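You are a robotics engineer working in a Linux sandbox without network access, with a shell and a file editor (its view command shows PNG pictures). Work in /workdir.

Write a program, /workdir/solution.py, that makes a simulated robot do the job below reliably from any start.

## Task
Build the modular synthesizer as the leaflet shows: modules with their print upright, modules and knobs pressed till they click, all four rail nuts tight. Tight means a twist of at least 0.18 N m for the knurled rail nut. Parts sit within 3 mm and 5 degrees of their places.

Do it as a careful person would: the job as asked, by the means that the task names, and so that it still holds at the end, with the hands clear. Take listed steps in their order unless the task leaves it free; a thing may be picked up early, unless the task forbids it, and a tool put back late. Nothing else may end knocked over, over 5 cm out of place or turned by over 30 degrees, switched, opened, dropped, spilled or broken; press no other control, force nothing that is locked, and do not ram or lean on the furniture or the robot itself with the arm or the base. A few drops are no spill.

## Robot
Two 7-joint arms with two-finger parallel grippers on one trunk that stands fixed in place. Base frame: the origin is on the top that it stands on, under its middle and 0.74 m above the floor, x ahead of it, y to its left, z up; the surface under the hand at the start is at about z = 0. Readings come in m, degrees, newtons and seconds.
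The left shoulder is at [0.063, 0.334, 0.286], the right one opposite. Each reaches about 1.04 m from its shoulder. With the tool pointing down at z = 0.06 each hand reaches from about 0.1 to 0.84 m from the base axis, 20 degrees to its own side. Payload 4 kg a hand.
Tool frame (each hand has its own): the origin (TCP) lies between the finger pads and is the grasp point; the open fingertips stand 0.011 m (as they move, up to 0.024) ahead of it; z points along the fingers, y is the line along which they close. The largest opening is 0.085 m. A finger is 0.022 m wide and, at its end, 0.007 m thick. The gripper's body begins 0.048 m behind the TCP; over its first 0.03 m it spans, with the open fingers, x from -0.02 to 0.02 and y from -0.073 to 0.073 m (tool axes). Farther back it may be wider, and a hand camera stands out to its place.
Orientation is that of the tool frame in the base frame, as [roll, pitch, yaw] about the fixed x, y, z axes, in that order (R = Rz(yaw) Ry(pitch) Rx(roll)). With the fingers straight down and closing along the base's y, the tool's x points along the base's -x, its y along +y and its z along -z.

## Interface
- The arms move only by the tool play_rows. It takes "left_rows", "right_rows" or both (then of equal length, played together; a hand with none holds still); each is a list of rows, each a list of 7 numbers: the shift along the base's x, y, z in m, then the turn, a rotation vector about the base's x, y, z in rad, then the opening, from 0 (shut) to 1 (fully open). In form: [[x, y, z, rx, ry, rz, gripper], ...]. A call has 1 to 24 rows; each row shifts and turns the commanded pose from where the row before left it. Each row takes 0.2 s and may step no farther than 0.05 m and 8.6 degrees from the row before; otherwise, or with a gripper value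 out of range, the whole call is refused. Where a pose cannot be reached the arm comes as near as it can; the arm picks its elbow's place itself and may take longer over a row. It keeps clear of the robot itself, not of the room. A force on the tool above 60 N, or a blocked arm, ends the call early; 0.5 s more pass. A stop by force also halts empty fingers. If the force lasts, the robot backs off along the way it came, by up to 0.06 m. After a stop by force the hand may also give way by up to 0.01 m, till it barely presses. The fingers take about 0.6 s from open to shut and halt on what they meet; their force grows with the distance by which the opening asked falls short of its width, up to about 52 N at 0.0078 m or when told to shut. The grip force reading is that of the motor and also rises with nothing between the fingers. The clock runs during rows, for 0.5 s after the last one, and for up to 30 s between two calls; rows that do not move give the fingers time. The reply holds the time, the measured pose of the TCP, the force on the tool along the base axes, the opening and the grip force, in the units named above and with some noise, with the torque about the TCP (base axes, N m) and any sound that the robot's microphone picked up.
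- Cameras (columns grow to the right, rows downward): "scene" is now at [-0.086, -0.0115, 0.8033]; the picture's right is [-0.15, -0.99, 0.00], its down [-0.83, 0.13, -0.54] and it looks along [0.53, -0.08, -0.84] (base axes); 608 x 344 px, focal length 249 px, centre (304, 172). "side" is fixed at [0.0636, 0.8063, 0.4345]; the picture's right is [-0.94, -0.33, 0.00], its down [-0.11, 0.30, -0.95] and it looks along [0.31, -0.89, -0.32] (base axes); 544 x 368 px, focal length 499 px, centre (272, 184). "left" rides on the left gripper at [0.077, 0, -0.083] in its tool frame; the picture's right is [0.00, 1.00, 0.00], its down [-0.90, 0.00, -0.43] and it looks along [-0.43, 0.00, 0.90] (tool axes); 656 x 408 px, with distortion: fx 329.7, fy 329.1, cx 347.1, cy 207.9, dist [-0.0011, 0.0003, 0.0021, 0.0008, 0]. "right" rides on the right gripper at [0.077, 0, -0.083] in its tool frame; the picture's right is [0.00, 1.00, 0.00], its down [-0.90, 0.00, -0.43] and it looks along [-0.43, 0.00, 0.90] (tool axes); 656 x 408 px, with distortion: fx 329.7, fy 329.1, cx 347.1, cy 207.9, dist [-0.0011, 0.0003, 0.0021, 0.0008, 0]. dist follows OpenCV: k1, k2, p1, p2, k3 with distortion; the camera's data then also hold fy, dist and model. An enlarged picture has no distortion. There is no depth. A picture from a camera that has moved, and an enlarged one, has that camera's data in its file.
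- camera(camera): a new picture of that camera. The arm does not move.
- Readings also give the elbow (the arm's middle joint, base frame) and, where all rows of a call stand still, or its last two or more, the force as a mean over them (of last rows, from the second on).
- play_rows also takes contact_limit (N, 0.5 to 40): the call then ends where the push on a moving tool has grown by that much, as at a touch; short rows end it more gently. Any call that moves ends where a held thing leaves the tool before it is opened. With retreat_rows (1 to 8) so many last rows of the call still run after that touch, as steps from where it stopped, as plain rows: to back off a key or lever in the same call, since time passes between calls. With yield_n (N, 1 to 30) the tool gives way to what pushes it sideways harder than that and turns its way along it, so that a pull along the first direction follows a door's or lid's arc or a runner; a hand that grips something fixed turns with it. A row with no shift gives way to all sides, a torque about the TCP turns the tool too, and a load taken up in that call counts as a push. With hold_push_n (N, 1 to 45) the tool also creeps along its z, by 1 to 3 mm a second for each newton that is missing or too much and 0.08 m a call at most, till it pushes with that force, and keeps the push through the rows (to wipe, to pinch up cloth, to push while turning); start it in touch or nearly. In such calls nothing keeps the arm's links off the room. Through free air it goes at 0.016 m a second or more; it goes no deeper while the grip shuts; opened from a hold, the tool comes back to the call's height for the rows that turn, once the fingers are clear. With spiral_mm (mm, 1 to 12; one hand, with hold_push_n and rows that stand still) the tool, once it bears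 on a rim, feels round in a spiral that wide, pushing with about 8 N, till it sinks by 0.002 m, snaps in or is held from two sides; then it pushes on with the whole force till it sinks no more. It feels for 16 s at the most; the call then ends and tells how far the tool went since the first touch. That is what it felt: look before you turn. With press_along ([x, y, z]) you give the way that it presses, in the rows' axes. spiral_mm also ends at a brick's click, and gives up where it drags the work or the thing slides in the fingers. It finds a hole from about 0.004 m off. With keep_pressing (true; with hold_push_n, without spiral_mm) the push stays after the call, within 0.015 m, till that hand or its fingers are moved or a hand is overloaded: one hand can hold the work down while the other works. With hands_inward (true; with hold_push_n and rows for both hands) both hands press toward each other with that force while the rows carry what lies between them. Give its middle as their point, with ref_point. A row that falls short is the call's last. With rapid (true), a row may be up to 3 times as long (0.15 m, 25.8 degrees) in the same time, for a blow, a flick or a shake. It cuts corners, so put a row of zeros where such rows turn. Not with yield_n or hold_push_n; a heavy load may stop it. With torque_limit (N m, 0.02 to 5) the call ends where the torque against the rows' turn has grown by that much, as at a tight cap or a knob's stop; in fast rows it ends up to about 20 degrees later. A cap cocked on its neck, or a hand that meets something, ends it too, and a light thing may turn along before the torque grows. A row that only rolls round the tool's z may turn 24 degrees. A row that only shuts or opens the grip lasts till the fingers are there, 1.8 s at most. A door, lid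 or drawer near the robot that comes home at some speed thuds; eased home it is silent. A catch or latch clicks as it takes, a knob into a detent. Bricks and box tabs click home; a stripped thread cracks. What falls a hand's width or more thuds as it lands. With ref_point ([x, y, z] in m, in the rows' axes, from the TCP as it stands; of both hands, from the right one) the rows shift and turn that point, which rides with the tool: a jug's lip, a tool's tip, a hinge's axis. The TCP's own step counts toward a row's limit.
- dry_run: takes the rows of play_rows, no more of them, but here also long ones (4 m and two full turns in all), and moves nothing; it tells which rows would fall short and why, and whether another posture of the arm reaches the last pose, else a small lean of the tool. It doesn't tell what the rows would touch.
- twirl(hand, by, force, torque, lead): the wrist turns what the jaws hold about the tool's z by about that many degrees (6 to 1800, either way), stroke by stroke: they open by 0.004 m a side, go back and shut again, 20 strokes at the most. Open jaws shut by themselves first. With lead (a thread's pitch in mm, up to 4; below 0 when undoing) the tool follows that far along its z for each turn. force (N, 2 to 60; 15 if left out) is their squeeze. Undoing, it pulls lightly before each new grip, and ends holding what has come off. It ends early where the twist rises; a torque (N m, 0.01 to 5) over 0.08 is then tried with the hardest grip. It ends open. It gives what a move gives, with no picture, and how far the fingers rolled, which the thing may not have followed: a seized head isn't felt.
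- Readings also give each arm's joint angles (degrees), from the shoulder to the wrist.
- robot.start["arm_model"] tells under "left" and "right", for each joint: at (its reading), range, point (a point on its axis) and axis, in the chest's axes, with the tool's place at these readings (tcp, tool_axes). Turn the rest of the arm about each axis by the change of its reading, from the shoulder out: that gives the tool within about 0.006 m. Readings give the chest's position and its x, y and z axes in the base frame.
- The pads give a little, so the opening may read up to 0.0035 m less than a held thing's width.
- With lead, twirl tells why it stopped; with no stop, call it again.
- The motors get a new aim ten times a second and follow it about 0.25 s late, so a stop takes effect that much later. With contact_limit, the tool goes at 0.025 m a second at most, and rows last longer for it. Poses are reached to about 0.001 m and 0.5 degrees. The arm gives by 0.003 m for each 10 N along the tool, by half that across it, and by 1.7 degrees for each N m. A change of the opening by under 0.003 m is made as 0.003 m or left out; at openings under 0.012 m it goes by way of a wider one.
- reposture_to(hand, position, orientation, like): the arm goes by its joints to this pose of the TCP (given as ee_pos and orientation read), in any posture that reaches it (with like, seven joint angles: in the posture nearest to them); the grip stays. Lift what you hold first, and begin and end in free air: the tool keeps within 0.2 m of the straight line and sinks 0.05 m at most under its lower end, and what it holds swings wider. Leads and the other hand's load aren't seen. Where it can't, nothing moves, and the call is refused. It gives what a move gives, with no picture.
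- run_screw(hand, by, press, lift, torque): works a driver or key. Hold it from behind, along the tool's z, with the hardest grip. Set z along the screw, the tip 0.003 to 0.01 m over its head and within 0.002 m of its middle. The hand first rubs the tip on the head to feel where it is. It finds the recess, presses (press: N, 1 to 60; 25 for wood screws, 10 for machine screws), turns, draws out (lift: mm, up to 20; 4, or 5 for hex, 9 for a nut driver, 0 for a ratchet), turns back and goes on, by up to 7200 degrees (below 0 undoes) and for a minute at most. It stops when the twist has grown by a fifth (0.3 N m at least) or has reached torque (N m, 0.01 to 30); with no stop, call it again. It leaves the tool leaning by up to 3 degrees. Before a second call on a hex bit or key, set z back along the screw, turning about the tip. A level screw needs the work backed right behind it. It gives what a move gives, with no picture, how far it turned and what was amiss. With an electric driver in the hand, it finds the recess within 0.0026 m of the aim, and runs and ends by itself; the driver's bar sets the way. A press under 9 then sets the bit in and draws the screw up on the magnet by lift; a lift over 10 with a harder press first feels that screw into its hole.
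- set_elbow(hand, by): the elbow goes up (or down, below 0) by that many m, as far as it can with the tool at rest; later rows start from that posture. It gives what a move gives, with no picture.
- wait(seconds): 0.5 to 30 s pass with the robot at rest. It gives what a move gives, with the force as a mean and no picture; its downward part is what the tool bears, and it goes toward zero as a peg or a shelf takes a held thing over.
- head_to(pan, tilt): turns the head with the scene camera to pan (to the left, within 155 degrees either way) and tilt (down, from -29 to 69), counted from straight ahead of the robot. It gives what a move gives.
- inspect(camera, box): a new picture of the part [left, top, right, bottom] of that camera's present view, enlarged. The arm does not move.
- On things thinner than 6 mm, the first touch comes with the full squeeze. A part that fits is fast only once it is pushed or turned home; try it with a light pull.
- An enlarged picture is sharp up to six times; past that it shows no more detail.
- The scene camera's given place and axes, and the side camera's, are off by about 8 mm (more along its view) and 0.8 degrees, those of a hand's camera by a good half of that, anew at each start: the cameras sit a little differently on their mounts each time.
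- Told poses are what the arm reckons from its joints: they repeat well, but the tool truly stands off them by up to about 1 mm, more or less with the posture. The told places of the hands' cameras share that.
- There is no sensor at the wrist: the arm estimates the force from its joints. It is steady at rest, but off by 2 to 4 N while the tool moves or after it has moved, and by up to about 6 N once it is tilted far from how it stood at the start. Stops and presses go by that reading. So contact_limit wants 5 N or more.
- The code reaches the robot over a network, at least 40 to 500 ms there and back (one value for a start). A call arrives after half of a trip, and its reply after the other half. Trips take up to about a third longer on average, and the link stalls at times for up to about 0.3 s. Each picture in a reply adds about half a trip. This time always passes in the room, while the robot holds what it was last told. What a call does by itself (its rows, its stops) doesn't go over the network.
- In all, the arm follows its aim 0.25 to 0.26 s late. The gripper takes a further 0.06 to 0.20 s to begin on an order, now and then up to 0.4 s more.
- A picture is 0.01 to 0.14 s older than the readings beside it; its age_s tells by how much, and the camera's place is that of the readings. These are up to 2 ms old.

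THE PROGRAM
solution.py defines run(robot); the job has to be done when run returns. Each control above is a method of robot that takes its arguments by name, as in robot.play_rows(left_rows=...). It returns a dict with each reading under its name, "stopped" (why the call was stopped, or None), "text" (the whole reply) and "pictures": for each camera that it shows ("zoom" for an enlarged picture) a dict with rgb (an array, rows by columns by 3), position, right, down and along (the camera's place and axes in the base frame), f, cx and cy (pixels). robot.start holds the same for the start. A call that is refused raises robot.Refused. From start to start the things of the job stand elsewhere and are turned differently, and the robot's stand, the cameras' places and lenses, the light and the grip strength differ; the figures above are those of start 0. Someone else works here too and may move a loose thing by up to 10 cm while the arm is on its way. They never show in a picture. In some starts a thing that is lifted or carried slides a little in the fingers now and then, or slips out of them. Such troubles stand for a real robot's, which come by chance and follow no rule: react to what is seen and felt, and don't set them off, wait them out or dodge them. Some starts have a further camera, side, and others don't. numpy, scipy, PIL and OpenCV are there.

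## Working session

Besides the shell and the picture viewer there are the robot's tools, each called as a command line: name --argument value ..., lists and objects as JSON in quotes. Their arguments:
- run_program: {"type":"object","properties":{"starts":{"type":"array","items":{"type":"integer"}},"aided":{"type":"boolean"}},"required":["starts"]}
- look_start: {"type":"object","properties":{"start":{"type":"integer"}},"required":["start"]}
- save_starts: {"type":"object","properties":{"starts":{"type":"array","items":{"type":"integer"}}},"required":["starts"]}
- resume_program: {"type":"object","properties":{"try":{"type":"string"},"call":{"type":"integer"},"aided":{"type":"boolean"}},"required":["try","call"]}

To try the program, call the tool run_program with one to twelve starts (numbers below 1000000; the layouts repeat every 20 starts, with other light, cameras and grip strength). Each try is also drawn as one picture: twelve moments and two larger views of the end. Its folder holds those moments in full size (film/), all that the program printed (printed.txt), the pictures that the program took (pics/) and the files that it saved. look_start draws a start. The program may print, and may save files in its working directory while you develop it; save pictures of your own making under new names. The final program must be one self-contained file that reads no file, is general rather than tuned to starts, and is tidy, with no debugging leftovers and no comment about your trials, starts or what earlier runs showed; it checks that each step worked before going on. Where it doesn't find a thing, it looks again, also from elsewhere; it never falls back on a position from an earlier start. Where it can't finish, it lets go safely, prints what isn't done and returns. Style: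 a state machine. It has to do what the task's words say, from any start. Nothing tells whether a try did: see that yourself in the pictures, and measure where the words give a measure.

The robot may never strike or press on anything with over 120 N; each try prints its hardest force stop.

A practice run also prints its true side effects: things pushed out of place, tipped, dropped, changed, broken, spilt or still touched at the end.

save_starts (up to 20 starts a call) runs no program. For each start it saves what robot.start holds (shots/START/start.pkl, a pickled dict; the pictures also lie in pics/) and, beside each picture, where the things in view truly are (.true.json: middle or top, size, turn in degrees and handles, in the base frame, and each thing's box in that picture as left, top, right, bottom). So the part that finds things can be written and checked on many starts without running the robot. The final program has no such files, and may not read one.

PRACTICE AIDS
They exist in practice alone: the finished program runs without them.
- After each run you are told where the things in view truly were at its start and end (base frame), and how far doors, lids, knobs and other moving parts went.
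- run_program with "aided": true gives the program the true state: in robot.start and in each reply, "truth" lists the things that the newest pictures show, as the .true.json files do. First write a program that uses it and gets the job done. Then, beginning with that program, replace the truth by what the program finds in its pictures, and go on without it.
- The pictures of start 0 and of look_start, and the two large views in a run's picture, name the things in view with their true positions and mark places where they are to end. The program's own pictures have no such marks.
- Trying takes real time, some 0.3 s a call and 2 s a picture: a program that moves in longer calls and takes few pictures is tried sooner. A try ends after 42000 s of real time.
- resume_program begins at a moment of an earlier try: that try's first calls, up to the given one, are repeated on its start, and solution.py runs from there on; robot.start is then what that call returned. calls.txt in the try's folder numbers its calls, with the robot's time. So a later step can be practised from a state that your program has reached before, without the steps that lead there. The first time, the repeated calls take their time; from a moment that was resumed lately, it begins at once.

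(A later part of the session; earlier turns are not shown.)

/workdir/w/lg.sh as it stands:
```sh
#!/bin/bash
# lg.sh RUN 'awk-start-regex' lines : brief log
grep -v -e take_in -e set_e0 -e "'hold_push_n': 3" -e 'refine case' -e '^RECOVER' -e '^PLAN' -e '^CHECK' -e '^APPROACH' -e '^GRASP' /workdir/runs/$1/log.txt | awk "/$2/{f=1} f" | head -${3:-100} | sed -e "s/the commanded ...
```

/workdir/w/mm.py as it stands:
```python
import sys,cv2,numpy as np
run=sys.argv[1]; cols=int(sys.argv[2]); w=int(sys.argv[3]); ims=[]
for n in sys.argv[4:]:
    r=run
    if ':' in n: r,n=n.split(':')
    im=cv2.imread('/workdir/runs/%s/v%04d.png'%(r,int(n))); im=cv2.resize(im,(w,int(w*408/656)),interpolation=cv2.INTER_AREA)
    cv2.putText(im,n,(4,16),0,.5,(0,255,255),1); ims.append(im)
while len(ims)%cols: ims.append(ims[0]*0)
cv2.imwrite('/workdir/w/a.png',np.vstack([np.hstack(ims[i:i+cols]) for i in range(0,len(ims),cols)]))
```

```bash
cd /workdir && cat src/d_hand.py
```

```text
# ---------------------------------------------------------------- the robot

FULL_OPENING = 0.085
STRAIGHT_DOWN = np.diag([-1.0, 1.0, -1.0])
NOMINAL_MOUNT = frame(np.array([[0, -0.90283, -0.43], [1, 0, 0], [0, -0.43, 0.90283]]), (0.0769, 0, -0.083))
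UPPER_ARM, FOREARM, WRIST_TO_TCP = 0.421, 0.314, 0.31


class Trouble(Exception):
    """A step did not work out."""


def pointing(yaw, lean=0.0):
    """The tool pointing down, turned by yaw; a lean above zero raises the camera's side."""
    return turn(Z, yaw) @ STRAIGHT_DOWN @ turn(Y, lean)


def tool_yaw(pose):
    x, y, z, w = Rotation.from_matrix(pose[:3, :3] @ STRAIGHT_DOWN).as_quat()
    return float(np.degrees(2 * np.arctan2(z, w)))


def camera_pose(picture):
    axes = np.array([picture["right"], picture["down"], picture["along"]], float).T
    return frame(Rotation.from_matrix(axes).as_matrix(), picture["position"])


def fingertip(width):
    """How far the fingertips stand ahead of the TCP at that opening."""
    return np.sqrt(0.0571 ** 2 - (width / 2 - 0.0049) ** 2) - 0.0327


def finger_blocks(width, margin=0.0):
    """Pads, finger bodies and their links, in the tool's frame."""
    tip, half = fingertip(width), width / 2
    blocks = []
    for side in (-1, 1):
        for x, inner, outer, back, front in ((0.011, 0, 0.007, 0.04, 0), (0.009, 0.002, 0.0135, 0.043, 0.006),
                                             (0.018, 0.002, 0.031, 0.09, 0.043)):
            blocks.append(Box((-x - margin, side * (half + inner - margin), tip - back),
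                              (x + margin, side * (half + outer + margin), tip - front + margin)))
    return blocks


@functools.lru_cache(maxsize=None)
def tool_shape(opening, width):
    """Points on the fingers, the gripper's body, the camera and the wrist, while it opens or shuts."""
    reach = fingertip(width) - fingertip(opening)
    pads, backs, links = (finger_blocks(opening)[k::3] for k in range(3))
    points = [block.surface(spacing) + reach * Z for blocks, spacing in ((pads, 0.0045), (backs, 0.008), (links, 0.012))
              for block in blocks]
    flare = 0.0445 + 0.3 * opening
    points += [Box((-0.015, -flare, -0.05), (0.015, flare, -0.036)).surface(0.012),
               Box((-0.022, -0.07, -0.08), (0.022, 0.07, -0.05)).surface(0.012),
               Box((-0.04, -0.06, -0.15), (0.04, 0.06, -0.078)).surface(0.02),
               Box((-0.066, -0.019, -0.036), (0.066, 0.019, 0.005), NOMINAL_MOUNT).surface(0.014)]
    points += [Drum(0.05, z - 0.06, z).surface(0) for z in (-0.15, -0.23, -0.3)]
    return np.vstack(points)


def sweep(start, end, spin, fractions):
    """Poses on the way between two, turning by spin about the upright."""
    rest = Rotation.from_matrix(turn(Z, -spin) @ end[:3, :3] @ start[:3, :3].T).as_rotvec()
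    return [frame(turn(Z, spin * t) @ Rotation.from_rotvec(rest * t).as_matrix() @ start[:3, :3],
                  start[:3, 3] + t * (end[:3, 3] - start[:3, 3])) for t in fractions]


class Chain:
    """An arm's seven joints: where they put the tool, and how they move to follow it."""

    def __init__(self, model, chest):
        self.zero, self.limits = np.array(model["at"], float), np.array(model["range"], float).T
        self.points, self.axes = apply(chest, model["point"]), unit(model["axis"]) @ chest[:3, :3].T
        self.tool = chest @ frame(Rotation.from_matrix(np.transpose(model["tool_axes"])).as_matrix(), model["tcp"])

    def forward(self, joints):
        """The tool's pose, and a point and the direction of each joint's axis."""
        pose, points, axes = np.eye(4), [], []
        for point, axis, angle in zip(self.points, self.axes, np.radians(joints - self.zero)):
            points.append(apply(pose, point))
            axes.append(pose[:3, :3] @ axis)
            rotation = cv2.Rodrigues(axis * angle)[0]
            pose = pose @ frame(rotation, point - rotation @ point)
        return pose @ self.tool, np.array(points), np.array(axes)

    def toward(self, joints, goal):
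        """The joints, moved the least that brings the tool to a pose near by."""
        for _ in range(2):
            pose, points, axes = self.forward(joints)
            miss = np.append(goal[:3, 3] - pose[:3, 3], cv2.Rodrigues(goal[:3, :3] @ pose[:3, :3].T)[0])
            slopes = np.hstack([np.cross(axes, pose[:3, 3] - points), axes]).T
            change = np.degrees(slopes.T @ np.linalg.solve(slopes @ slopes.T + 1e-6 * np.eye(6), miss))
            joints = joints + change / max(1.0, np.abs(change).max() / 25)
        return joints

    def slack(self, joints):
        """How far the joints are from their ends, from a straight wrist and from a shoulder turned over."""
        return min((joints - self.limits[0]).min(), (self.limits[1] - joints).min(), joints[5] - 6, joints[1] + 38,
                   115 - abs(joints[2]))


class Rig:
    """The robot with its latest readings."""

    def __init__(self, robot):
        self.robot = robot
        self.readings = dict(robot.start)
        self.left, self.right = Hand(self, "left", 1), Hand(self, "right", -1)
        self.hands = (self.left, self.right)
        self.working = None

    def call(self, control, **arguments):
        try:
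            reply = getattr(self.robot, control)(**arguments)
        except self.robot.Refused as refusal:
            raise Trouble(f"{control} was refused: {refusal}") from refusal
        if "left_ee_pos" in reply:
            self.readings = reply
        return reply

    def other(self, hand):
        return self.right if hand is self.left else self.left

    def scene(self):
        picture = self.call("camera", camera="scene")["pictures"]["scene"]
        return View(picture, camera_pose(picture))


class Hand:
    """One arm with its gripper and camera."""

    def __init__(self, rig, name, side):
        self.rig, self.name, self.side = rig, name, side
        start = rig.robot.start
        chest = frame(np.array(start["chest axes"], float).T, start["chest position"])
        self.chain = Chain(start["arm_model"][name], chest)
        self.shoulder = np.append(self.chain.points[0, :2], self.chain.points[1, 2])
        self.lens = start["pictures"][name]
        self.bias = np.asarray(self.lens["position"]) - (self.pose @ NOMINAL_MOUNT)[:3, 3]
        self.mount = NOMINAL_MOUNT
        self.opening = FULL_OPENING
        self.rest = self.resting_place(0.4)

    def resting_place(self, aside):
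        """A pose high over the table, that far out on the hand's own side."""
        ahead = self.shoulder[0] + np.sqrt(0.4 ** 2 - (aside - abs(self.shoulder[1])) ** 2)
        return frame(pointing(180 + 40 * self.side), (ahead, aside * self.side, 0.28))

    def reading(self, name):
        return np.array(self.rig.readings[f"{self.name}_{name}"], float)

    @property
    def pose(self):
        rotation = Rotation.from_euler("xyz", self.reading("orientation"), degrees=True).as_matrix()
        return frame(rotation, self.reading("ee_pos"))

    @property
    def width(self):
        return float(self.reading("gripper_width"))

    @property
    def joints(self):
        return self.reading("joint angles")

    # what the arm can reach

    def wrist(self, pose):
        """The way from the shoulder to the wrist."""
        return pose[:3, 3] - WRIST_TO_TCP * pose[:3, 2] - self.shoulder

    def plain_posture(self, pose):
        """The seven joint angles at that pose, with the elbow right over the line from shoulder to wrist."""
        way = self.wrist(pose)
        span, aim = math.hypot(*way), math.atan2(way[1], way[0])
        at_shoulder = math.acos(np.clip((span ** 2 + UPPER_ARM ** 2 - FOREARM ** 2) / (2 * span * UPPER_ARM), -1, 1))
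        lift = math.acos(way[2] / span) - at_shoulder
        fold = math.acos(np.clip((span ** 2 - UPPER_ARM ** 2 - FOREARM ** 2) / (2 * UPPER_ARM * FOREARM), -1, 1))
        hand = (cv2.Rodrigues(aim * Z)[0] @ cv2.Rodrigues((lift + fold) * Y)[0]).T @ pose[:3, :3]
        roll, bend, spin = math.atan2(hand[1, 2], hand[0, 2]), math.acos(hand[2, 2]), math.atan2(-hand[2, 1], hand[2, 0])
        return np.degrees([-self.side * aim, lift, 0.0, fold, self.side * roll, bend, self.side * spin])

    def wrist_turn(self, pose):
        """How far the last joint stands from the middle of its range, counted about the upright."""
        return -self.side * self.plain_posture(pose)[6]

    def foresee(self, steps):
        """The joint angles now and at each of some small steps."""
        return list(itertools.accumulate(steps, self.chain.toward, initial=self.joints))

    def ease(self, pose):
        """How far the pose lies within the arm's limits: 1 is comfortable, below 0 is out of reach."""
        way = self.wrist(pose)
        span = np.linalg.norm(way)
        if not 0.25 < span < 0.722:
            return -1.0
        *_, roll, bend, spin = self.plain_posture(pose)
        return min(1.0, (span - 0.25) / 0.04, (0.722 - span) / 0.04, (114 - bend) / 12, (bend - 12) / 12,
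                   (np.hypot(*way[:2]) - 0.1) / 0.06, (100 - abs(roll)) / 20, (168 - abs(spin)) / 20)

    def legs(self, poses):
        """(start, end, spin) for each stretch of a way, turning so that the last joint stays in its range."""
        start = self.pose
        joint = -self.side * self.joints[6]
        wrist = joint + wrap(self.wrist_turn(start) - joint)
        legs = []
        for end in poses:
            spin = wrap(tool_yaw(end) - tool_yaw(start))
            target = self.wrist_turn(end)
            if abs(spin) < 20 and np.linalg.norm(end[:2, 3] - start[:2, 3]) < 0.03:
                wrist += wrap(target - wrist)
            else:
                swing = wrap(tool_yaw(end) - target - tool_yaw(start) + wrist)
                spin, wrist = swing + target - wrist, target
            legs.append((start, end, spin))
            start = end
        return legs

    def rows(self, poses):
        rows, last = [], self.pose
        for pose in poses:
            rotation = Rotation.from_matrix(pose[:3, :3] @ last[:3, :3].T).as_rotvec()
            rows.append([float(v) for v in (*(pose[:3, 3] - last[:3, 3]), *rotation, self.opening / FULL_OPENING)])
            last = pose
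        return rows

    def can_follow(self, poses):
        points = []
        for start, end, spin in self.legs(poses):
            count = int(abs(spin) // 100) + 1
            points += sweep(start, end, spin, np.arange(1, count + 1) / count)
        try:
            reply = self.rig.call("dry_run", **{f"{self.name}_rows": self.rows(points[:24])})
        except Trouble:
            return False
        return "would fall short" not in reply["text"]

    # moves

    def play(self, rows, **options):
        """Plays any number of rows; gives the last reply, with the texts of all."""
        text = ""
        for first in range(0, len(rows), 24):
            reply = self.rig.call("play_rows", **{f"{self.name}_rows": rows[first:first + 24]}, **options)
            text += reply["text"] + "\n"
            if reply["stopped"]:
                break
        return dict(reply, text=text)

    def still(self, count):
        return [[0.0] * 6 + [self.opening / FULL_OPENING] for _ in range(count)]

    def steps(self, poses, step):
        points = []
        for start, end, spin in self.legs(poses):
            tilt = np.degrees(Rotation.from_matrix(turn(Z, -spin) @ end[:3, :3] @ start[:3, :3].T).magnitude())
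            count = int(max(np.linalg.norm(end[:3, 3] - start[:3, 3]) / step, (abs(spin) + tilt) / 8.2)) + 1
            points += sweep(start, end, spin, np.arange(1, count + 1) / count)
        return points

    def follow(self, poses, step=0.04, rest=2, **options):
        return self.play(self.rows(self.steps(poses, step)) + self.still(rest), **options)

    def move(self, poses, step=0.04, rest=2):
        """Goes through free air, and checks that the hand arrived."""
        reply = self.follow(poses, step, rest)
        if reply["stopped"]:
            raise Trouble(f"the {self.name} hand was stopped: {reply['stopped']}")
        miss = inverse(poses[-1]) @ self.pose
        if np.linalg.norm(miss[:3, 3]) > 0.006 or Rotation.from_matrix(miss[:3, :3]).magnitude() > np.radians(3):
            raise Trouble(f"the {self.name} hand fell short")

    def settle(self, pose, tolerance=0.0004, angle=0.25):
        """Corrects in small steps what the joints' friction leaves over."""
        for _ in range(4):
            miss = inverse(pose) @ self.pose
            if np.linalg.norm(miss[:3, 3]) < tolerance and np.degrees(Rotation.from_matrix(miss[:3, :3]).magnitude()) < angle:
                return
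            self.move(sweep(self.pose, pose, 0, [0.6]), 0.01, 3)

    def shift(self, way, step=0.03, rest=1, **options):
        """Moves straight on from the last aim, without any correction."""
        count = int(np.linalg.norm(way) / step) + 1
        row = [float(v) for v in np.asarray(way) / count] + self.still(1)[0][3:]
        return self.play([row] * count + self.still(rest), **options)

    def push(self, force, way, rows=5, **options):
        return self.play(self.still(rows), hold_push_n=force, press_along=[float(v) for v in way], **options)

    def twirl(self, turns, torque, pitch):
        """Turns what lies between the fingers; gives the reply and the turns that the fingers made."""
        reply = self.rig.call("twirl", hand=self.name, by=float(360 * turns), torque=torque, lead=1000 * pitch)
        self.opening = self.width
        rolled = re.search(r"fingers rolled: *(-?[\d.]+)", reply["text"])
        return reply, float(rolled.group(1)) / 360 if rolled else 0.0

    def holds(self, hold):
        """Tells whether the shut fingers have stopped on something as wide as they should."""
        return self.opening == 0 and -0.0036 - 0.01 * hold.rough < self.width - hold.width < 0.0025

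    def reposture(self, goal):
        """Goes by the joints to those angles, in stretches that each stay near a straight line; tells if it got there."""
        count = int(np.abs(goal - self.joints)[:4].max() // 80) + 1
        for joints in np.linspace(self.joints, goal, count + 1)[1:]:
            pose = self.chain.forward(joints)[0]
            angles = Rotation.from_matrix(pose[:3, :3]).as_euler("xyz", degrees=True)
            try:
                reply = self.rig.call("reposture_to", hand=self.name, position=pose[:3, 3].tolist(),
                                      orientation=angles.tolist(), like=joints.tolist())
            except Trouble:
                return False
            if reply["stopped"]:
                raise Trouble(f"the {self.name} hand was stopped: {reply['stopped']}")
        return True

    def raise_elbow(self):
        """Swings the elbow back up where that leads to the plain posture."""
        _, lift, twist, *_ = self.joints
        plain = self.plain_posture(self.pose)[1]
        if abs(twist) > 18 and abs(plain) > 8 and lift * plain > 0:
            self.rig.call("set_elbow", hand=self.name, by=0.2)

    def set_opening(self, width):
        self.opening = float(np.clip(width, 0, FULL_OPENING))
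        return self.play(self.still(3))

    # the camera

    def camera_at(self, point, distance, rotation, pixel=(0.5, 0.45)):
        """The tool's pose that shows a point at that share of the picture's width and height."""
        lens = View(self.lens, frame(rotation) @ self.mount)
        ray = lens.ray(np.array(pixel) * [lens.width, lens.height])
        return frame(rotation, np.asarray(point) - distance * ray - lens.eye)

    def look(self, points=None, margin=0.0):
        """A picture, enlarged so that it just shows these points with a margin around them."""
        lens = View(self.lens, self.pose @ self.mount)
        size = np.array([lens.width, lens.height], float)
        middle, share = size / 2, 0.985
        if points is not None:
            points = np.reshape(points, (-1, 3))
            pixels = np.clip(lens.project(points), 0, size)
            pad = margin * lens.scale(points.mean(axis=0))
            low, high = pixels.min(axis=0) - pad, pixels.max(axis=0) + pad
            middle, share = (low + high) / 2, float(np.clip(((high - low) / size).max(), 1 / 6, share))
        half = size * share / 2
        middle = np.clip(middle, half, size - half)
        box = [float(v) for v in (*(middle - half), *(middle + half))]
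        picture = self.rig.call("inspect", camera=self.name, box=box)["pictures"]["zoom"]
        tool = shifted(camera_pose(picture), -self.bias) @ inverse(NOMINAL_MOUNT)
        view = View(picture, tool @ self.mount, [b.moved(tool) for b in finger_blocks(self.width, 0.0015)])
        view.tool = tool
        return view
```

```bash
cd /workdir && grep -h -e twirl runs/023_start62/log.txt | cut -c1-330; ls runs/023_start62 | grep -v '^v0' ; cat runs/023_start62/*.txt | grep -i -e 'nut' | grep -v -e shows_fitted -e TIGHTEN -e '^FIND' -e '^SEAT' -e measure | head -20 | cut -c1-250
```

```text
   [453 t835.5] r twirl0 {'by': 1800.0, 'torque': 0.38, 'lead': 1.0} p[290.2 -9.6 99.4] o[179.6, 0.0, -159.9] F[-1.0, -0.6, 0.8] w0.038  ['fingers rolled: 880.0', 'strokes: 6']
   [455 t909.2] r twirl0 {'by': 1640.0, 'torque': 0.38, 'lead': 1.0} p[290.1 -9.3 99.1] o[-179.4, 0.1, -165.6] F[-0.6, 0.0, 1.3] w0.038  ['fingers rolled: 900.0', 'strokes: 6']
   [458 t961.4] r twirl0 {'by': 739.9999999999999, 'torque': 0.38, 'lead': 1.0} p[290.6 -9.6 96.6] o[-179.8, -0.3, -22.9] F[-1.9, -0.2, 0.5] w0.038 the twist at the wrist rose to the torque asked for ['fingers rolled: 373.0', 'strokes: 5']
   [492 t1077.3] r twirl0 {'by': 1800.0, 'torque': 0.38, 'lead': 1.0} p[410.7 -9.3 99.2] o[179.8, -0.2, -170.2] F[-1.5, 0.3, 0.4] w0.038  ['fingers rolled: 890.0', 'strokes: 6']
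   [498 t1157.3] r twirl0 {'by': 1630.0, 'torque': 0.38, 'lead': 1.0} p[410.8 -8.9 97.4] o[-179.5, -0.3, -170.0] F[-0.7, -0.4, -0.2] w0.0384  ['fingers rolled: 890.0', 'strokes: 6']
   [504 t1215.8] r twirl0 {'by': 739.9999999999999, 'torque': 0.38, 'lead': 1.0} p[410.5 -9.1 95.0] o[-179.9, -0.4, 16.9] F[-0.4, 0.4, 0.8] w0.0392 the twist at the wrist rose to the torque asked for ['fingers rolled: 388.0', 'strokes: 5']
   [569 t1402.2] r twirl0 {'by': 1800.0, 'torque': 0.38, 'lead': 1.0} p[410.6 -290.9 98.0] o[-179.7, 0.6, 140.0] F[-1.1, 0.4, -0.4] w0.038  ['fingers rolled: 940.0', 'strokes: 6']
   [572 t1477.0] r twirl0 {'by': 1580.0000000000002, 'torque': 0.38, 'lead': 1.0} p[410.8 -290.8 95.5] o[179.4, 0.0, 139.7] F[-1.2, 0.6, 0.9] w0.038  ['fingers rolled: 900.0', 'strokes: 6']
   [574 t1518.3] r twirl0 {'by': 680.0000000000001, 'torque': 0.38, 'lead': 1.0} p[411.0 -290.9 95.0] o[179.7, -0.1, -151.3] F[-2.1, 1.3, 0.4] w0.038 the twist at the wrist rose to the torque asked for ['fingers rolled: 327.0', 'strokes: 4']
   [638 t1680.1] r twirl0 {'by': 1800.0, 'torque': 0.38, 'lead': 1.0} p[290.0 -290.2 103.4] o[-180.0, -0.8, 109.4] F[-1.3, 0.4, 0.2] w0.02  ['fingers rolled: 970.0', 'strokes: 6']
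   [652 t1773.5] r twirl0 {'by': 1550.0, 'torque': 0.38, 'lead': 1.0} p[289.9 -291.0 99.4] o[179.9, 0.3, 159.9] F[-0.9, 0.3, 1.7] w0.038  ['fingers rolled: 1030.0', 'strokes: 6']
   [666 t1836.7] r twirl0 {'by': 520.0000000000001, 'torque': 0.38, 'lead': 1.0} p[289.3 -291.0 96.8] o[179.8, 0.3, -10.0] F[-1.3, -0.2, 1.3] w0.0384  ['fingers rolled: 520.0', 'strokes: 4']
   [670 t1865.4] r twirl0 {'by': 360.0, 'torque': 0.38, 'lead': 0.0} p[289.7 -291.1 96.7] o[179.7, 0.0, 169.8] F[-1.4, 0.5, 0.3] w0.0384  ['fingers rolled: 360.0', 'strokes: 3']
   [685 t1917.6] r twirl0 {'by': 360.0, 'torque': 0.3, 'lead': 0.0} p[289.1 -291.2 96.7] o[-179.6, 0.0, -29.6] F[-1.3, -0.2, 1.2] w0.038  ['fingers rolled: 360.0', 'strokes: 3']
   [691 t1949.3] r twirl0 {'by': 360.0, 'torque': 0.3, 'lead': 0.0} p[288.9 -290.0 96.2] o[-179.9, -0.1, 149.8] F[-1.0, -0.1, 0.8] w0.038  ['fingers rolled: 360.0', 'strokes: 3']
   [706 t2000.8] r twirl0 {'by': 360.0, 'torque': 0.24, 'lead': 0.0} p[289.6 -290.8 96.6] o[-179.8, 0.0, -29.9] F[-1.1, 0.1, 1.3] w0.038  ['fingers rolled: 360.0', 'strokes: 3']
   [712 t2032.6] r twirl0 {'by': 360.0, 'torque': 0.24, 'lead': 0.0} p[289.7 -291.8 96.9] o[179.9, 0.1, 150.0] F[-0.2, 0.5, 0.5] w0.038  ['fingers rolled: 360.0', 'strokes: 3']
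   [727 t2084.4] r twirl0 {'by': 360.0, 'torque': 0.24, 'lead': 0.0} p[289.5 -290.8 96.8] o[-179.9, 0.1, -30.2] F[-0.7, 0.8, 0.9] w0.038  ['fingers rolled: 360.0', 'strokes: 3']
calls.txt
film
film.png
jobs.pkl
log.txt
pics
printed.txt
solution.py
views.pkl
!! Not done: lower right rail nut, upper knob of the oscillator module, lower knob of the oscillator module, upper knob of the wobbler module, upper knob of the filter module, lower knob of the filter module, upper knob of the envelope module, lower 
Not done: lower right rail nut, upper knob of the oscillator module, lower knob of the oscillator module, upper knob of the wobbler module, upper knob of the filter module, lower knob of the filter module, upper knob of the envelope module, lower kno
```

```bash
cd /workdir && for d in runs/017_* runs/020_* runs/023_*; do echo -n "$d: "; grep -h twirl $d/log.txt | sed -E "s/.*'torque': ([0-9.]+).*w0\.[0-9]+ (.*)fingers rolled: ([-0-9.]+).*/\3 \1 \2/" | awk '{s=($0~/rose/)?"* |":""; if($2!="0.38") t="@"$2; else t=""; printf "%d%s%s ", $1,t,s}'; echo; done
```

```text
runs/017_start40: 880 900 379* | 890 890 388* | 940 900 321* | 970 720 476* | 
runs/017_start41: 870 890 414* | 880 880 413* | 930 900 322* | 960 720 502* | 
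runs/017_start42: 880 900 373* | 890 890 388* | 940 900 328* | 970 900 295* | 
runs/017_start43: 
runs/017_start44: 870 890 427* | 940 720 501* | 860 1030 282* | 920 900 367* | 
runs/017_start45: 880 900 398* | 890 890 388* | 940 900 321* | 970 900 296* | 
runs/017_start46: 910 900 372* | 900 890 388* | 950 900 321* | 1000 720 450* | 
runs/017_start47: 
runs/017_start48: 
runs/017_start49: 900 900 372* | 810 720 655* | 900 890 376* | 950 900 328* | 
runs/017_start50: 890 900 373* | 820 930 403* | 860 890 414* | 820 940 412* | 
runs/017_start51: 880 900 373* | 890 890 389* | 940 900 322* | 970 900 296* | 
runs/020_start52: 
runs/020_start53: 910 1030 222* | 910 900 373* | 960 900 296* | 1000 1030 122* | 
runs/020_start54: 880 900 379* | 890 890 388* | 940 900 321* | 970 1030 172* | 
runs/020_start55: 950 900 296* | 880 890 389* | 880 900 373* | 820 930 403* | 
runs/020_start56: 890 890 416* | 940 900 321* | 970 1030 172* | 
runs/020_start57: 910 1030 222* | 900 890 510 1* | 950 900 321* | 990 1030 178* | 
runs/020_start58: 910 1030 222* | 900 890 388* | 950 900 321* | 990 1030 147* | 
runs/020_start59: 910 1030 222* | 900 890 388* | 950 900 302* | 1000 1030 152* | 
runs/020_start63: 880 900 399* | 890 890 389* | 950 900 321* | 820 930 428* | 
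runs/020_start67: 880 900 373* | 880 890 389* | 820 930 403* | 950 900 321* | 
runs/020_start68: 840 1030 295* | 850 1030 294* | 910 900 372* | 930 1030 223* | 
runs/020_start70: 890 900 373* | 820 930 403* | 860 890 414* | 820 940 407* | 
runs/023_start60: 880 900 373* | 890 890 389* | 940 900 321* | 970 1030 381* | 
runs/023_start61: 870 890 414* | 880 880 404* | 960 1030 197* | 930 900 322* | 
runs/023_start62: 880 900 373* | 890 890 388* | 940 900 327* | 970 1030 520 360 360@0.3 360@0.3 360@0.24 360@0.24 360@0.24 
runs/023_start64: 870 890 414* | 860 1030 294* | 940 1030 170* | 920 900 372* | 
runs/023_start65: 880 900 399* | 890 890 389* | 940 900 321* | 970 1030 192* | 
runs/023_start66: 910 1030 222* | 900 890 388* | 950 900 327* | 1000 1030 146* | 
runs/023_start69: 900 900 373* | 990 1030 153* | 900 890 363* | 950 900 321* | 
runs/023_start72: 880 900 373* | 890 890 388* | 940 900 322* | 970 1030 199* | 
runs/023_start74: 880 900 373* | 890 890 388* | 940 900 321* | 970 1030 172* | 
runs/023_start76: 
runs/023_start78: 910 1030 222* | 900 890 388* | 950 900 321* | 1000 1030 122* | 
runs/023_start90: 890 900 373* | 820 750 608* | 860 890 420* | 820 760 594* | 
```

```bash
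cd /workdir && w/lg.sh 023_start62 'TIGHTEN .572' 60 220; grep -n "shows_fitted.*nut" runs/023_start62/log.txt runs/023_start60/log.txt | cut -c1-170; grep twirl runs/023_start60/log.txt | tail -3 | cut -c1-220; python w/mm.py 023_start62 3 560 645 646 660 678 699 720
```

```text
TIGHTEN [572 t1477] 
   [574 t1518.3] r twirl0 {'by': 680.0000000000001, 'torque': 0.38, 'lead': 1.0} p[411.0 -290.9 95.0] o[179.7, -0.1, -151.3] F[-2.1, 1.3, 0.4] w0.038 the twist at the wrist rose to the torque asked for ['fingers rolled: 
    shows_fitted v577 upper right rail nut True [-0.2 0.2 0.0][0. 0. 0.] share 0.92 
CHOOSE [577 t1520] r elbow 0.67 j[  46   24   54  117  -25   50 -129]
FIND [577 t1520] rail nut [510.6 -564.7 20.0]
   [579 t1526.9] r repos0 {} p[532.8 -552.6 183.1] o[-179.9, 0.1, -149.9] F[-1.3, 2.5, 0.4] w0.038  [array([  49,   21,   56,  115,  -21,   54, -132], dtype=int32), array([ -25,   34,    0,   81,    0,   63, -124], dtype
    measure v[584] rail nut [509.9 -567.2 11.0] yaw -0.00 tilt 0.00 share 0.81 
    grasp right cost 1.8 direct True lean -0 yaw 30 
    refine v588 moved [0.3 -0.1 0.0] yaw 0.00 share 0.91 
   [592 t1546.3] r play_8 {lim: 10} p[509.8 -567.0 37.8] o[-179.8, 0.0, -149.9] F[-0.9, -0.6, 1.1] w0.0348  
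ALIGN [595 t1551] 
   [597 t1554.3] r play_24 {} p[431.7 -469.6 124.8] o[-179.8, -0.4, -96.9] F[-1.1, 0.1, 1.0] w0.0  9 (right hand): the held thing left the tool 
!! align: the right hand was stopped:  9 (right hand): the held thing left the tool; 
CHOOSE [603 t1562] r elbow 0.68 j[ -17   19  -12  107   17   55 -100]
FIND [603 t1562] rail nut [441.1 -527.5 20.0]
    measure v[607] rail nut [440.5 -526.1 11.0] yaw 0.00 tilt 0.00 share 0.69 
    grasp right cost 1.8 direct True lean -0 yaw 90 
    refine v611 moved [0.3 0.4 0.0] yaw -0.00 share 0.47 
   [617 t1585.0] r play_8 {lim: 10} p[441.1 -525.7 38.3] o[-179.7, -0.1, -90.0] F[-1.4, -0.3, 0.6] w0.0344  
ALIGN [620 t1590] 
    in_hand v624 [-0.6 -0.0 6.2][-0.   -1.26 -0.  ] 
    in_hand v628 [0.0 -0.0 0.0][ 0.  0. -0.] 
SEAT [629 t1600] lower right rail nut offsets [0.6 0.1 0.3]
   [631 t1605.0] r play_7 {lim: 6} p[290.1 -290.3 108.2] o[-179.9, -1.5, 0.2] F[-1.1, 0.5, 2.3] w0.0256  5 (right hand): TOUCH 
   [632 t1606.8] r play_5 {push: 7} p[289.8 -290.4 107.9] o[-180.0, -1.5, 0.1] F[-1.8, 0.3, 5.2] w0.0256  
RELEASE [632 t1607] offsets [0.2 0.4 5.0]
TIGHTEN [634 t1610] 
   [638 t1680.1] r twirl0 {'by': 1800.0, 'torque': 0.38, 'lead': 1.0} p[290.0 -290.2 103.4] o[-180.0, -0.8, 109.4] F[-1.3, 0.4, 0.2] w0.02  ['fingers rolled: 970.0', 'strokes: 6']
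TIGHTEN [638 t1680] 
    shows_fitted v646 lower right rail nut True [-1.7 0.1 -0.0][ 0. -0. -0.] share 0.52 
   [647 t1701.3] r play_15 {lim: 10} p[290.2 -290.5 99.3] o[-179.8, 0.1, 110.0] F[-2.0, -0.3, 2.5] w0.038  
   [652 t1773.5] r twirl0 {'by': 1550.0, 'torque': 0.38, 'lead': 1.0} p[289.9 -291.0 99.4] o[179.9, 0.3, 159.9] F[-0.9, 0.3, 1.7] w0.038  ['fingers rolled: 1030.0', 'strokes: 6']
TIGHTEN [652 t1774] 
    shows_fitted v660 lower right rail nut True [-0.1 -0.2 -0.0][0. 0. 0.] share 0.53 
   [661 t1794.9] r play_15 {lim: 10} p[289.7 -289.8 97.5] o[179.8, -0.1, 150.1] F[-1.0, 0.9, 1.2] w0.038  
   [666 t1836.7] r twirl0 {'by': 520.0000000000001, 'torque': 0.38, 'lead': 1.0} p[289.3 -291.0 96.8] o[179.8, 0.3, -10.0] F[-1.3, -0.2, 1.3] w0.0384  ['fingers rolled: 520.0', 'strokes: 4']
TIGHTEN [666 t1837] 
   [670 t1865.4] r twirl0 {'by': 360.0, 'torque': 0.38, 'lead': 0.0} p[289.7 -291.1 96.7] o[179.7, 0.0, 169.8] F[-1.4, 0.5, 0.3] w0.0384  ['fingers rolled: 360.0', 'strokes: 3']
TIGHTEN [670 t1865] 
    shows_fitted v678 lower right rail nut True [-0.2 0.2 0.0][-0.  0.  0.] share 0.59 
   [679 t1886.9] r play_15 {lim: 10} p[288.7 -291.0 95.6] o[-179.9, 0.0, 149.8] F[-0.7, 0.6, 1.3] w0.0384  
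   [685 t1917.6] r twirl0 {'by': 360.0, 'torque': 0.3, 'lead': 0.0} p[289.1 -291.2 96.7] o[-179.6, 0.0, -29.6] F[-1.3, -0.2, 1.2] w0.038  ['fingers rolled: 360.0', 'strokes: 3']
TIGHTEN [685 t1918] 
   [691 t1949.3] r twirl0 {'by': 360.0, 'torque': 0.3, 'lead': 0.0} p[288.9 -290.0 96.2] o[-179.9, -0.1, 149.8] F[-1.0, -0.1, 0.8] w0.038  ['fingers rolled: 360.0', 'strokes: 3']
TIGHTEN [691 t1949] 
    shows_fitted v699 lower right rail nut True [-0.5 0.7 0.0][ 0. -0.  0.] share 0.55 
   [700 t1970.3] r play_15 {lim: 10} p[288.8 -290.8 96.8] o[-180.0, -0.1, 150.2] F[-0.6, 0.3, 1.3] w0.038  
   [706 t2000.8] r twirl0 {'by': 360.0, 'torque': 0.24, 'lead': 0.0} p[289.6 -290.8 96.6] o[-179.8, 0.0, -29.9] F[-1.1, 0.1, 1.3] w0.038  ['fingers rolled: 360.0', 'strokes: 3']
TIGHTEN [706 t2001] 
   [712 t2032.6] r twirl0 {'by': 360.0, 'torque': 0.24, 'lead': 0.0} p[289.7 -291.8 96.9] o[179.9, 0.1, 150.0] F[-0.2, 0.5, 0.5] w0.038  ['fingers rolled: 360.0', 'strokes: 3']
TIGHTEN [712 t2033] 
    shows_fitted v720 lower right rail nut True [0.2 0.3 0.0][0. 0. 0.] share 0.52 
   [721 t2053.6] r play_15 {lim: 10} p[289.1 -291.5 96.8] o[-179.9, -0.2, 149.8] F[-1.0, -0.3, 1.0] w0.038  
   [727 t2084.4] r twirl0 {'by': 360.0, 'torque': 0.24, 'lead': 0.0} p[289.5 -290.8 96.8] o[-179.9, 0.1, -30.2] F[-0.7, 0.8, 0.9] w0.038  ['fingers rolled: 360.0', 'strokes: 3']
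TIGHTEN [727 t2084] 
LEAVE [727 t2084] 
   [729 t2089.7] r repos0 {} p[369.5 -424.3 234.2] o[177.6, -1.6, -34.7] F[-1.2, 1.0, 1.5] w0.038  [array([ 53,  -1,  44, 133,   0,  46, -39], dtype=int32), array([  5,   6,  22, 114,   0,  58, -18], dtype=int32), array(
   [730 t2092.8] r repos0 {} p[356.0 -599.2 279.8] o[179.9, 0.3, -40.0] F[-1.0, 1.5, 1.4] w0.038  [array([  8,   6,  25, 114,   0,  58, -17], dtype=int32), array([-42,  14,   0,  95,   0,  70,   2], dtype=int32), array([
!! Not done: lower right rail nut, upper knob of the oscillator module, lower knob of the oscillator module, upper knob of the wobbler module, upper knob of the filter module, lower knob of the filter module, upper knob 
runs/023_start62/log.txt:283:    shows_fitted v461 lower left rail nut True [-0.2 0.2 -0.0][-0.  0. -0.] share 0.80 
runs/023_start62/log.txt:312:    shows_fitted v507 upper left rail nut True [-0.1 -0.8 0.0][ 0. -0. -0.] share 0.91 
runs/023_start62/log.txt:355:    shows_fitted v577 upper right rail nut True [-0.2 0.2 0.0][0. 0. 0.] share 0.92 
runs/023_start62/log.txt:397:    shows_fitted v646 lower right rail nut True [-1.7 0.1 -0.0][ 0. -0. -0.] share 0.52 
runs/023_start62/log.txt:402:    shows_fitted v660 lower right rail nut True [-0.1 -0.2 -0.0][0. 0. 0.] share 0.53 
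runs/023_start62/log.txt:409:    shows_fitted v678 lower right rail nut True [-0.2 0.2 0.0][-0.  0.  0.] share 0.59 
runs/023_start62/log.txt:416:    shows_fitted v699 lower right rail nut True [-0.5 0.7 0.0][ 0. -0.  0.] share 0.55 
runs/023_start62/log.txt:423:    shows_fitted v720 lower right rail nut True [0.2 0.3 0.0][0. 0. 0.] share 0.52 
runs/023_start60/log.txt:272:    shows_fitted v476 lower left rail nut True [-0.2 0.3 -0.0][-0.  0. -0.] share 0.89 
runs/023_start60/log.txt:300:    shows_fitted v521 upper left rail nut True [0.1 -0.7 0.0][-0. -0. -0.] share 0.80 
runs/023_start60/log.txt:328:    shows_fitted v565 upper right rail nut True [-0.1 0.1 0.0][0. 0. 0.] share 0.91 
runs/023_start60/log.txt:364:    shows_fitted v619 lower right rail nut True [0.1 0.1 0.0][ 0. -0.  0.] share 0.81 
runs/023_start60/log.txt:369:    shows_fitted v631 lower right rail nut True [-0.1 0.2 -0.0][-0. -0.  0.] share 0.92 
runs/023_start60/log.txt:374:    shows_fitted v637 lower right rail nut True [0.1 0.0 -0.0][-0.  0.  0.] share 0.78 
   [611 t1501.1] r twirl0 {'by': 1800.0, 'torque': 0.38, 'lead': 1.0} p[289.1 -291.0 99.0] o[-179.8, 0.5, 110.3] F[0.5, -0.9, 0.1] w0.038  ['fingers rolled: 970.0', 'strokes: 6']
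   [623 t1588.6] r twirl0 {'by': 1550.0, 'torque': 0.38, 'lead': 1.0} p[289.3 -290.9 97.3] o[-179.9, 0.6, 159.8] F[-0.4, -2.3, 1.3] w0.038  ['fingers rolled: 1030.0', 'strokes: 6']
   [634 t1654.8] r twirl0 {'by': 520.0000000000001, 'torque': 0.38, 'lead': 1.0} p[288.9 -291.6 97.0] o[-179.9, -0.1, 101.6] F[0.4, -2.4, 1.1] w0.038 the twist at the wrist rose to the torque asked for ['fingers rolled: 
```

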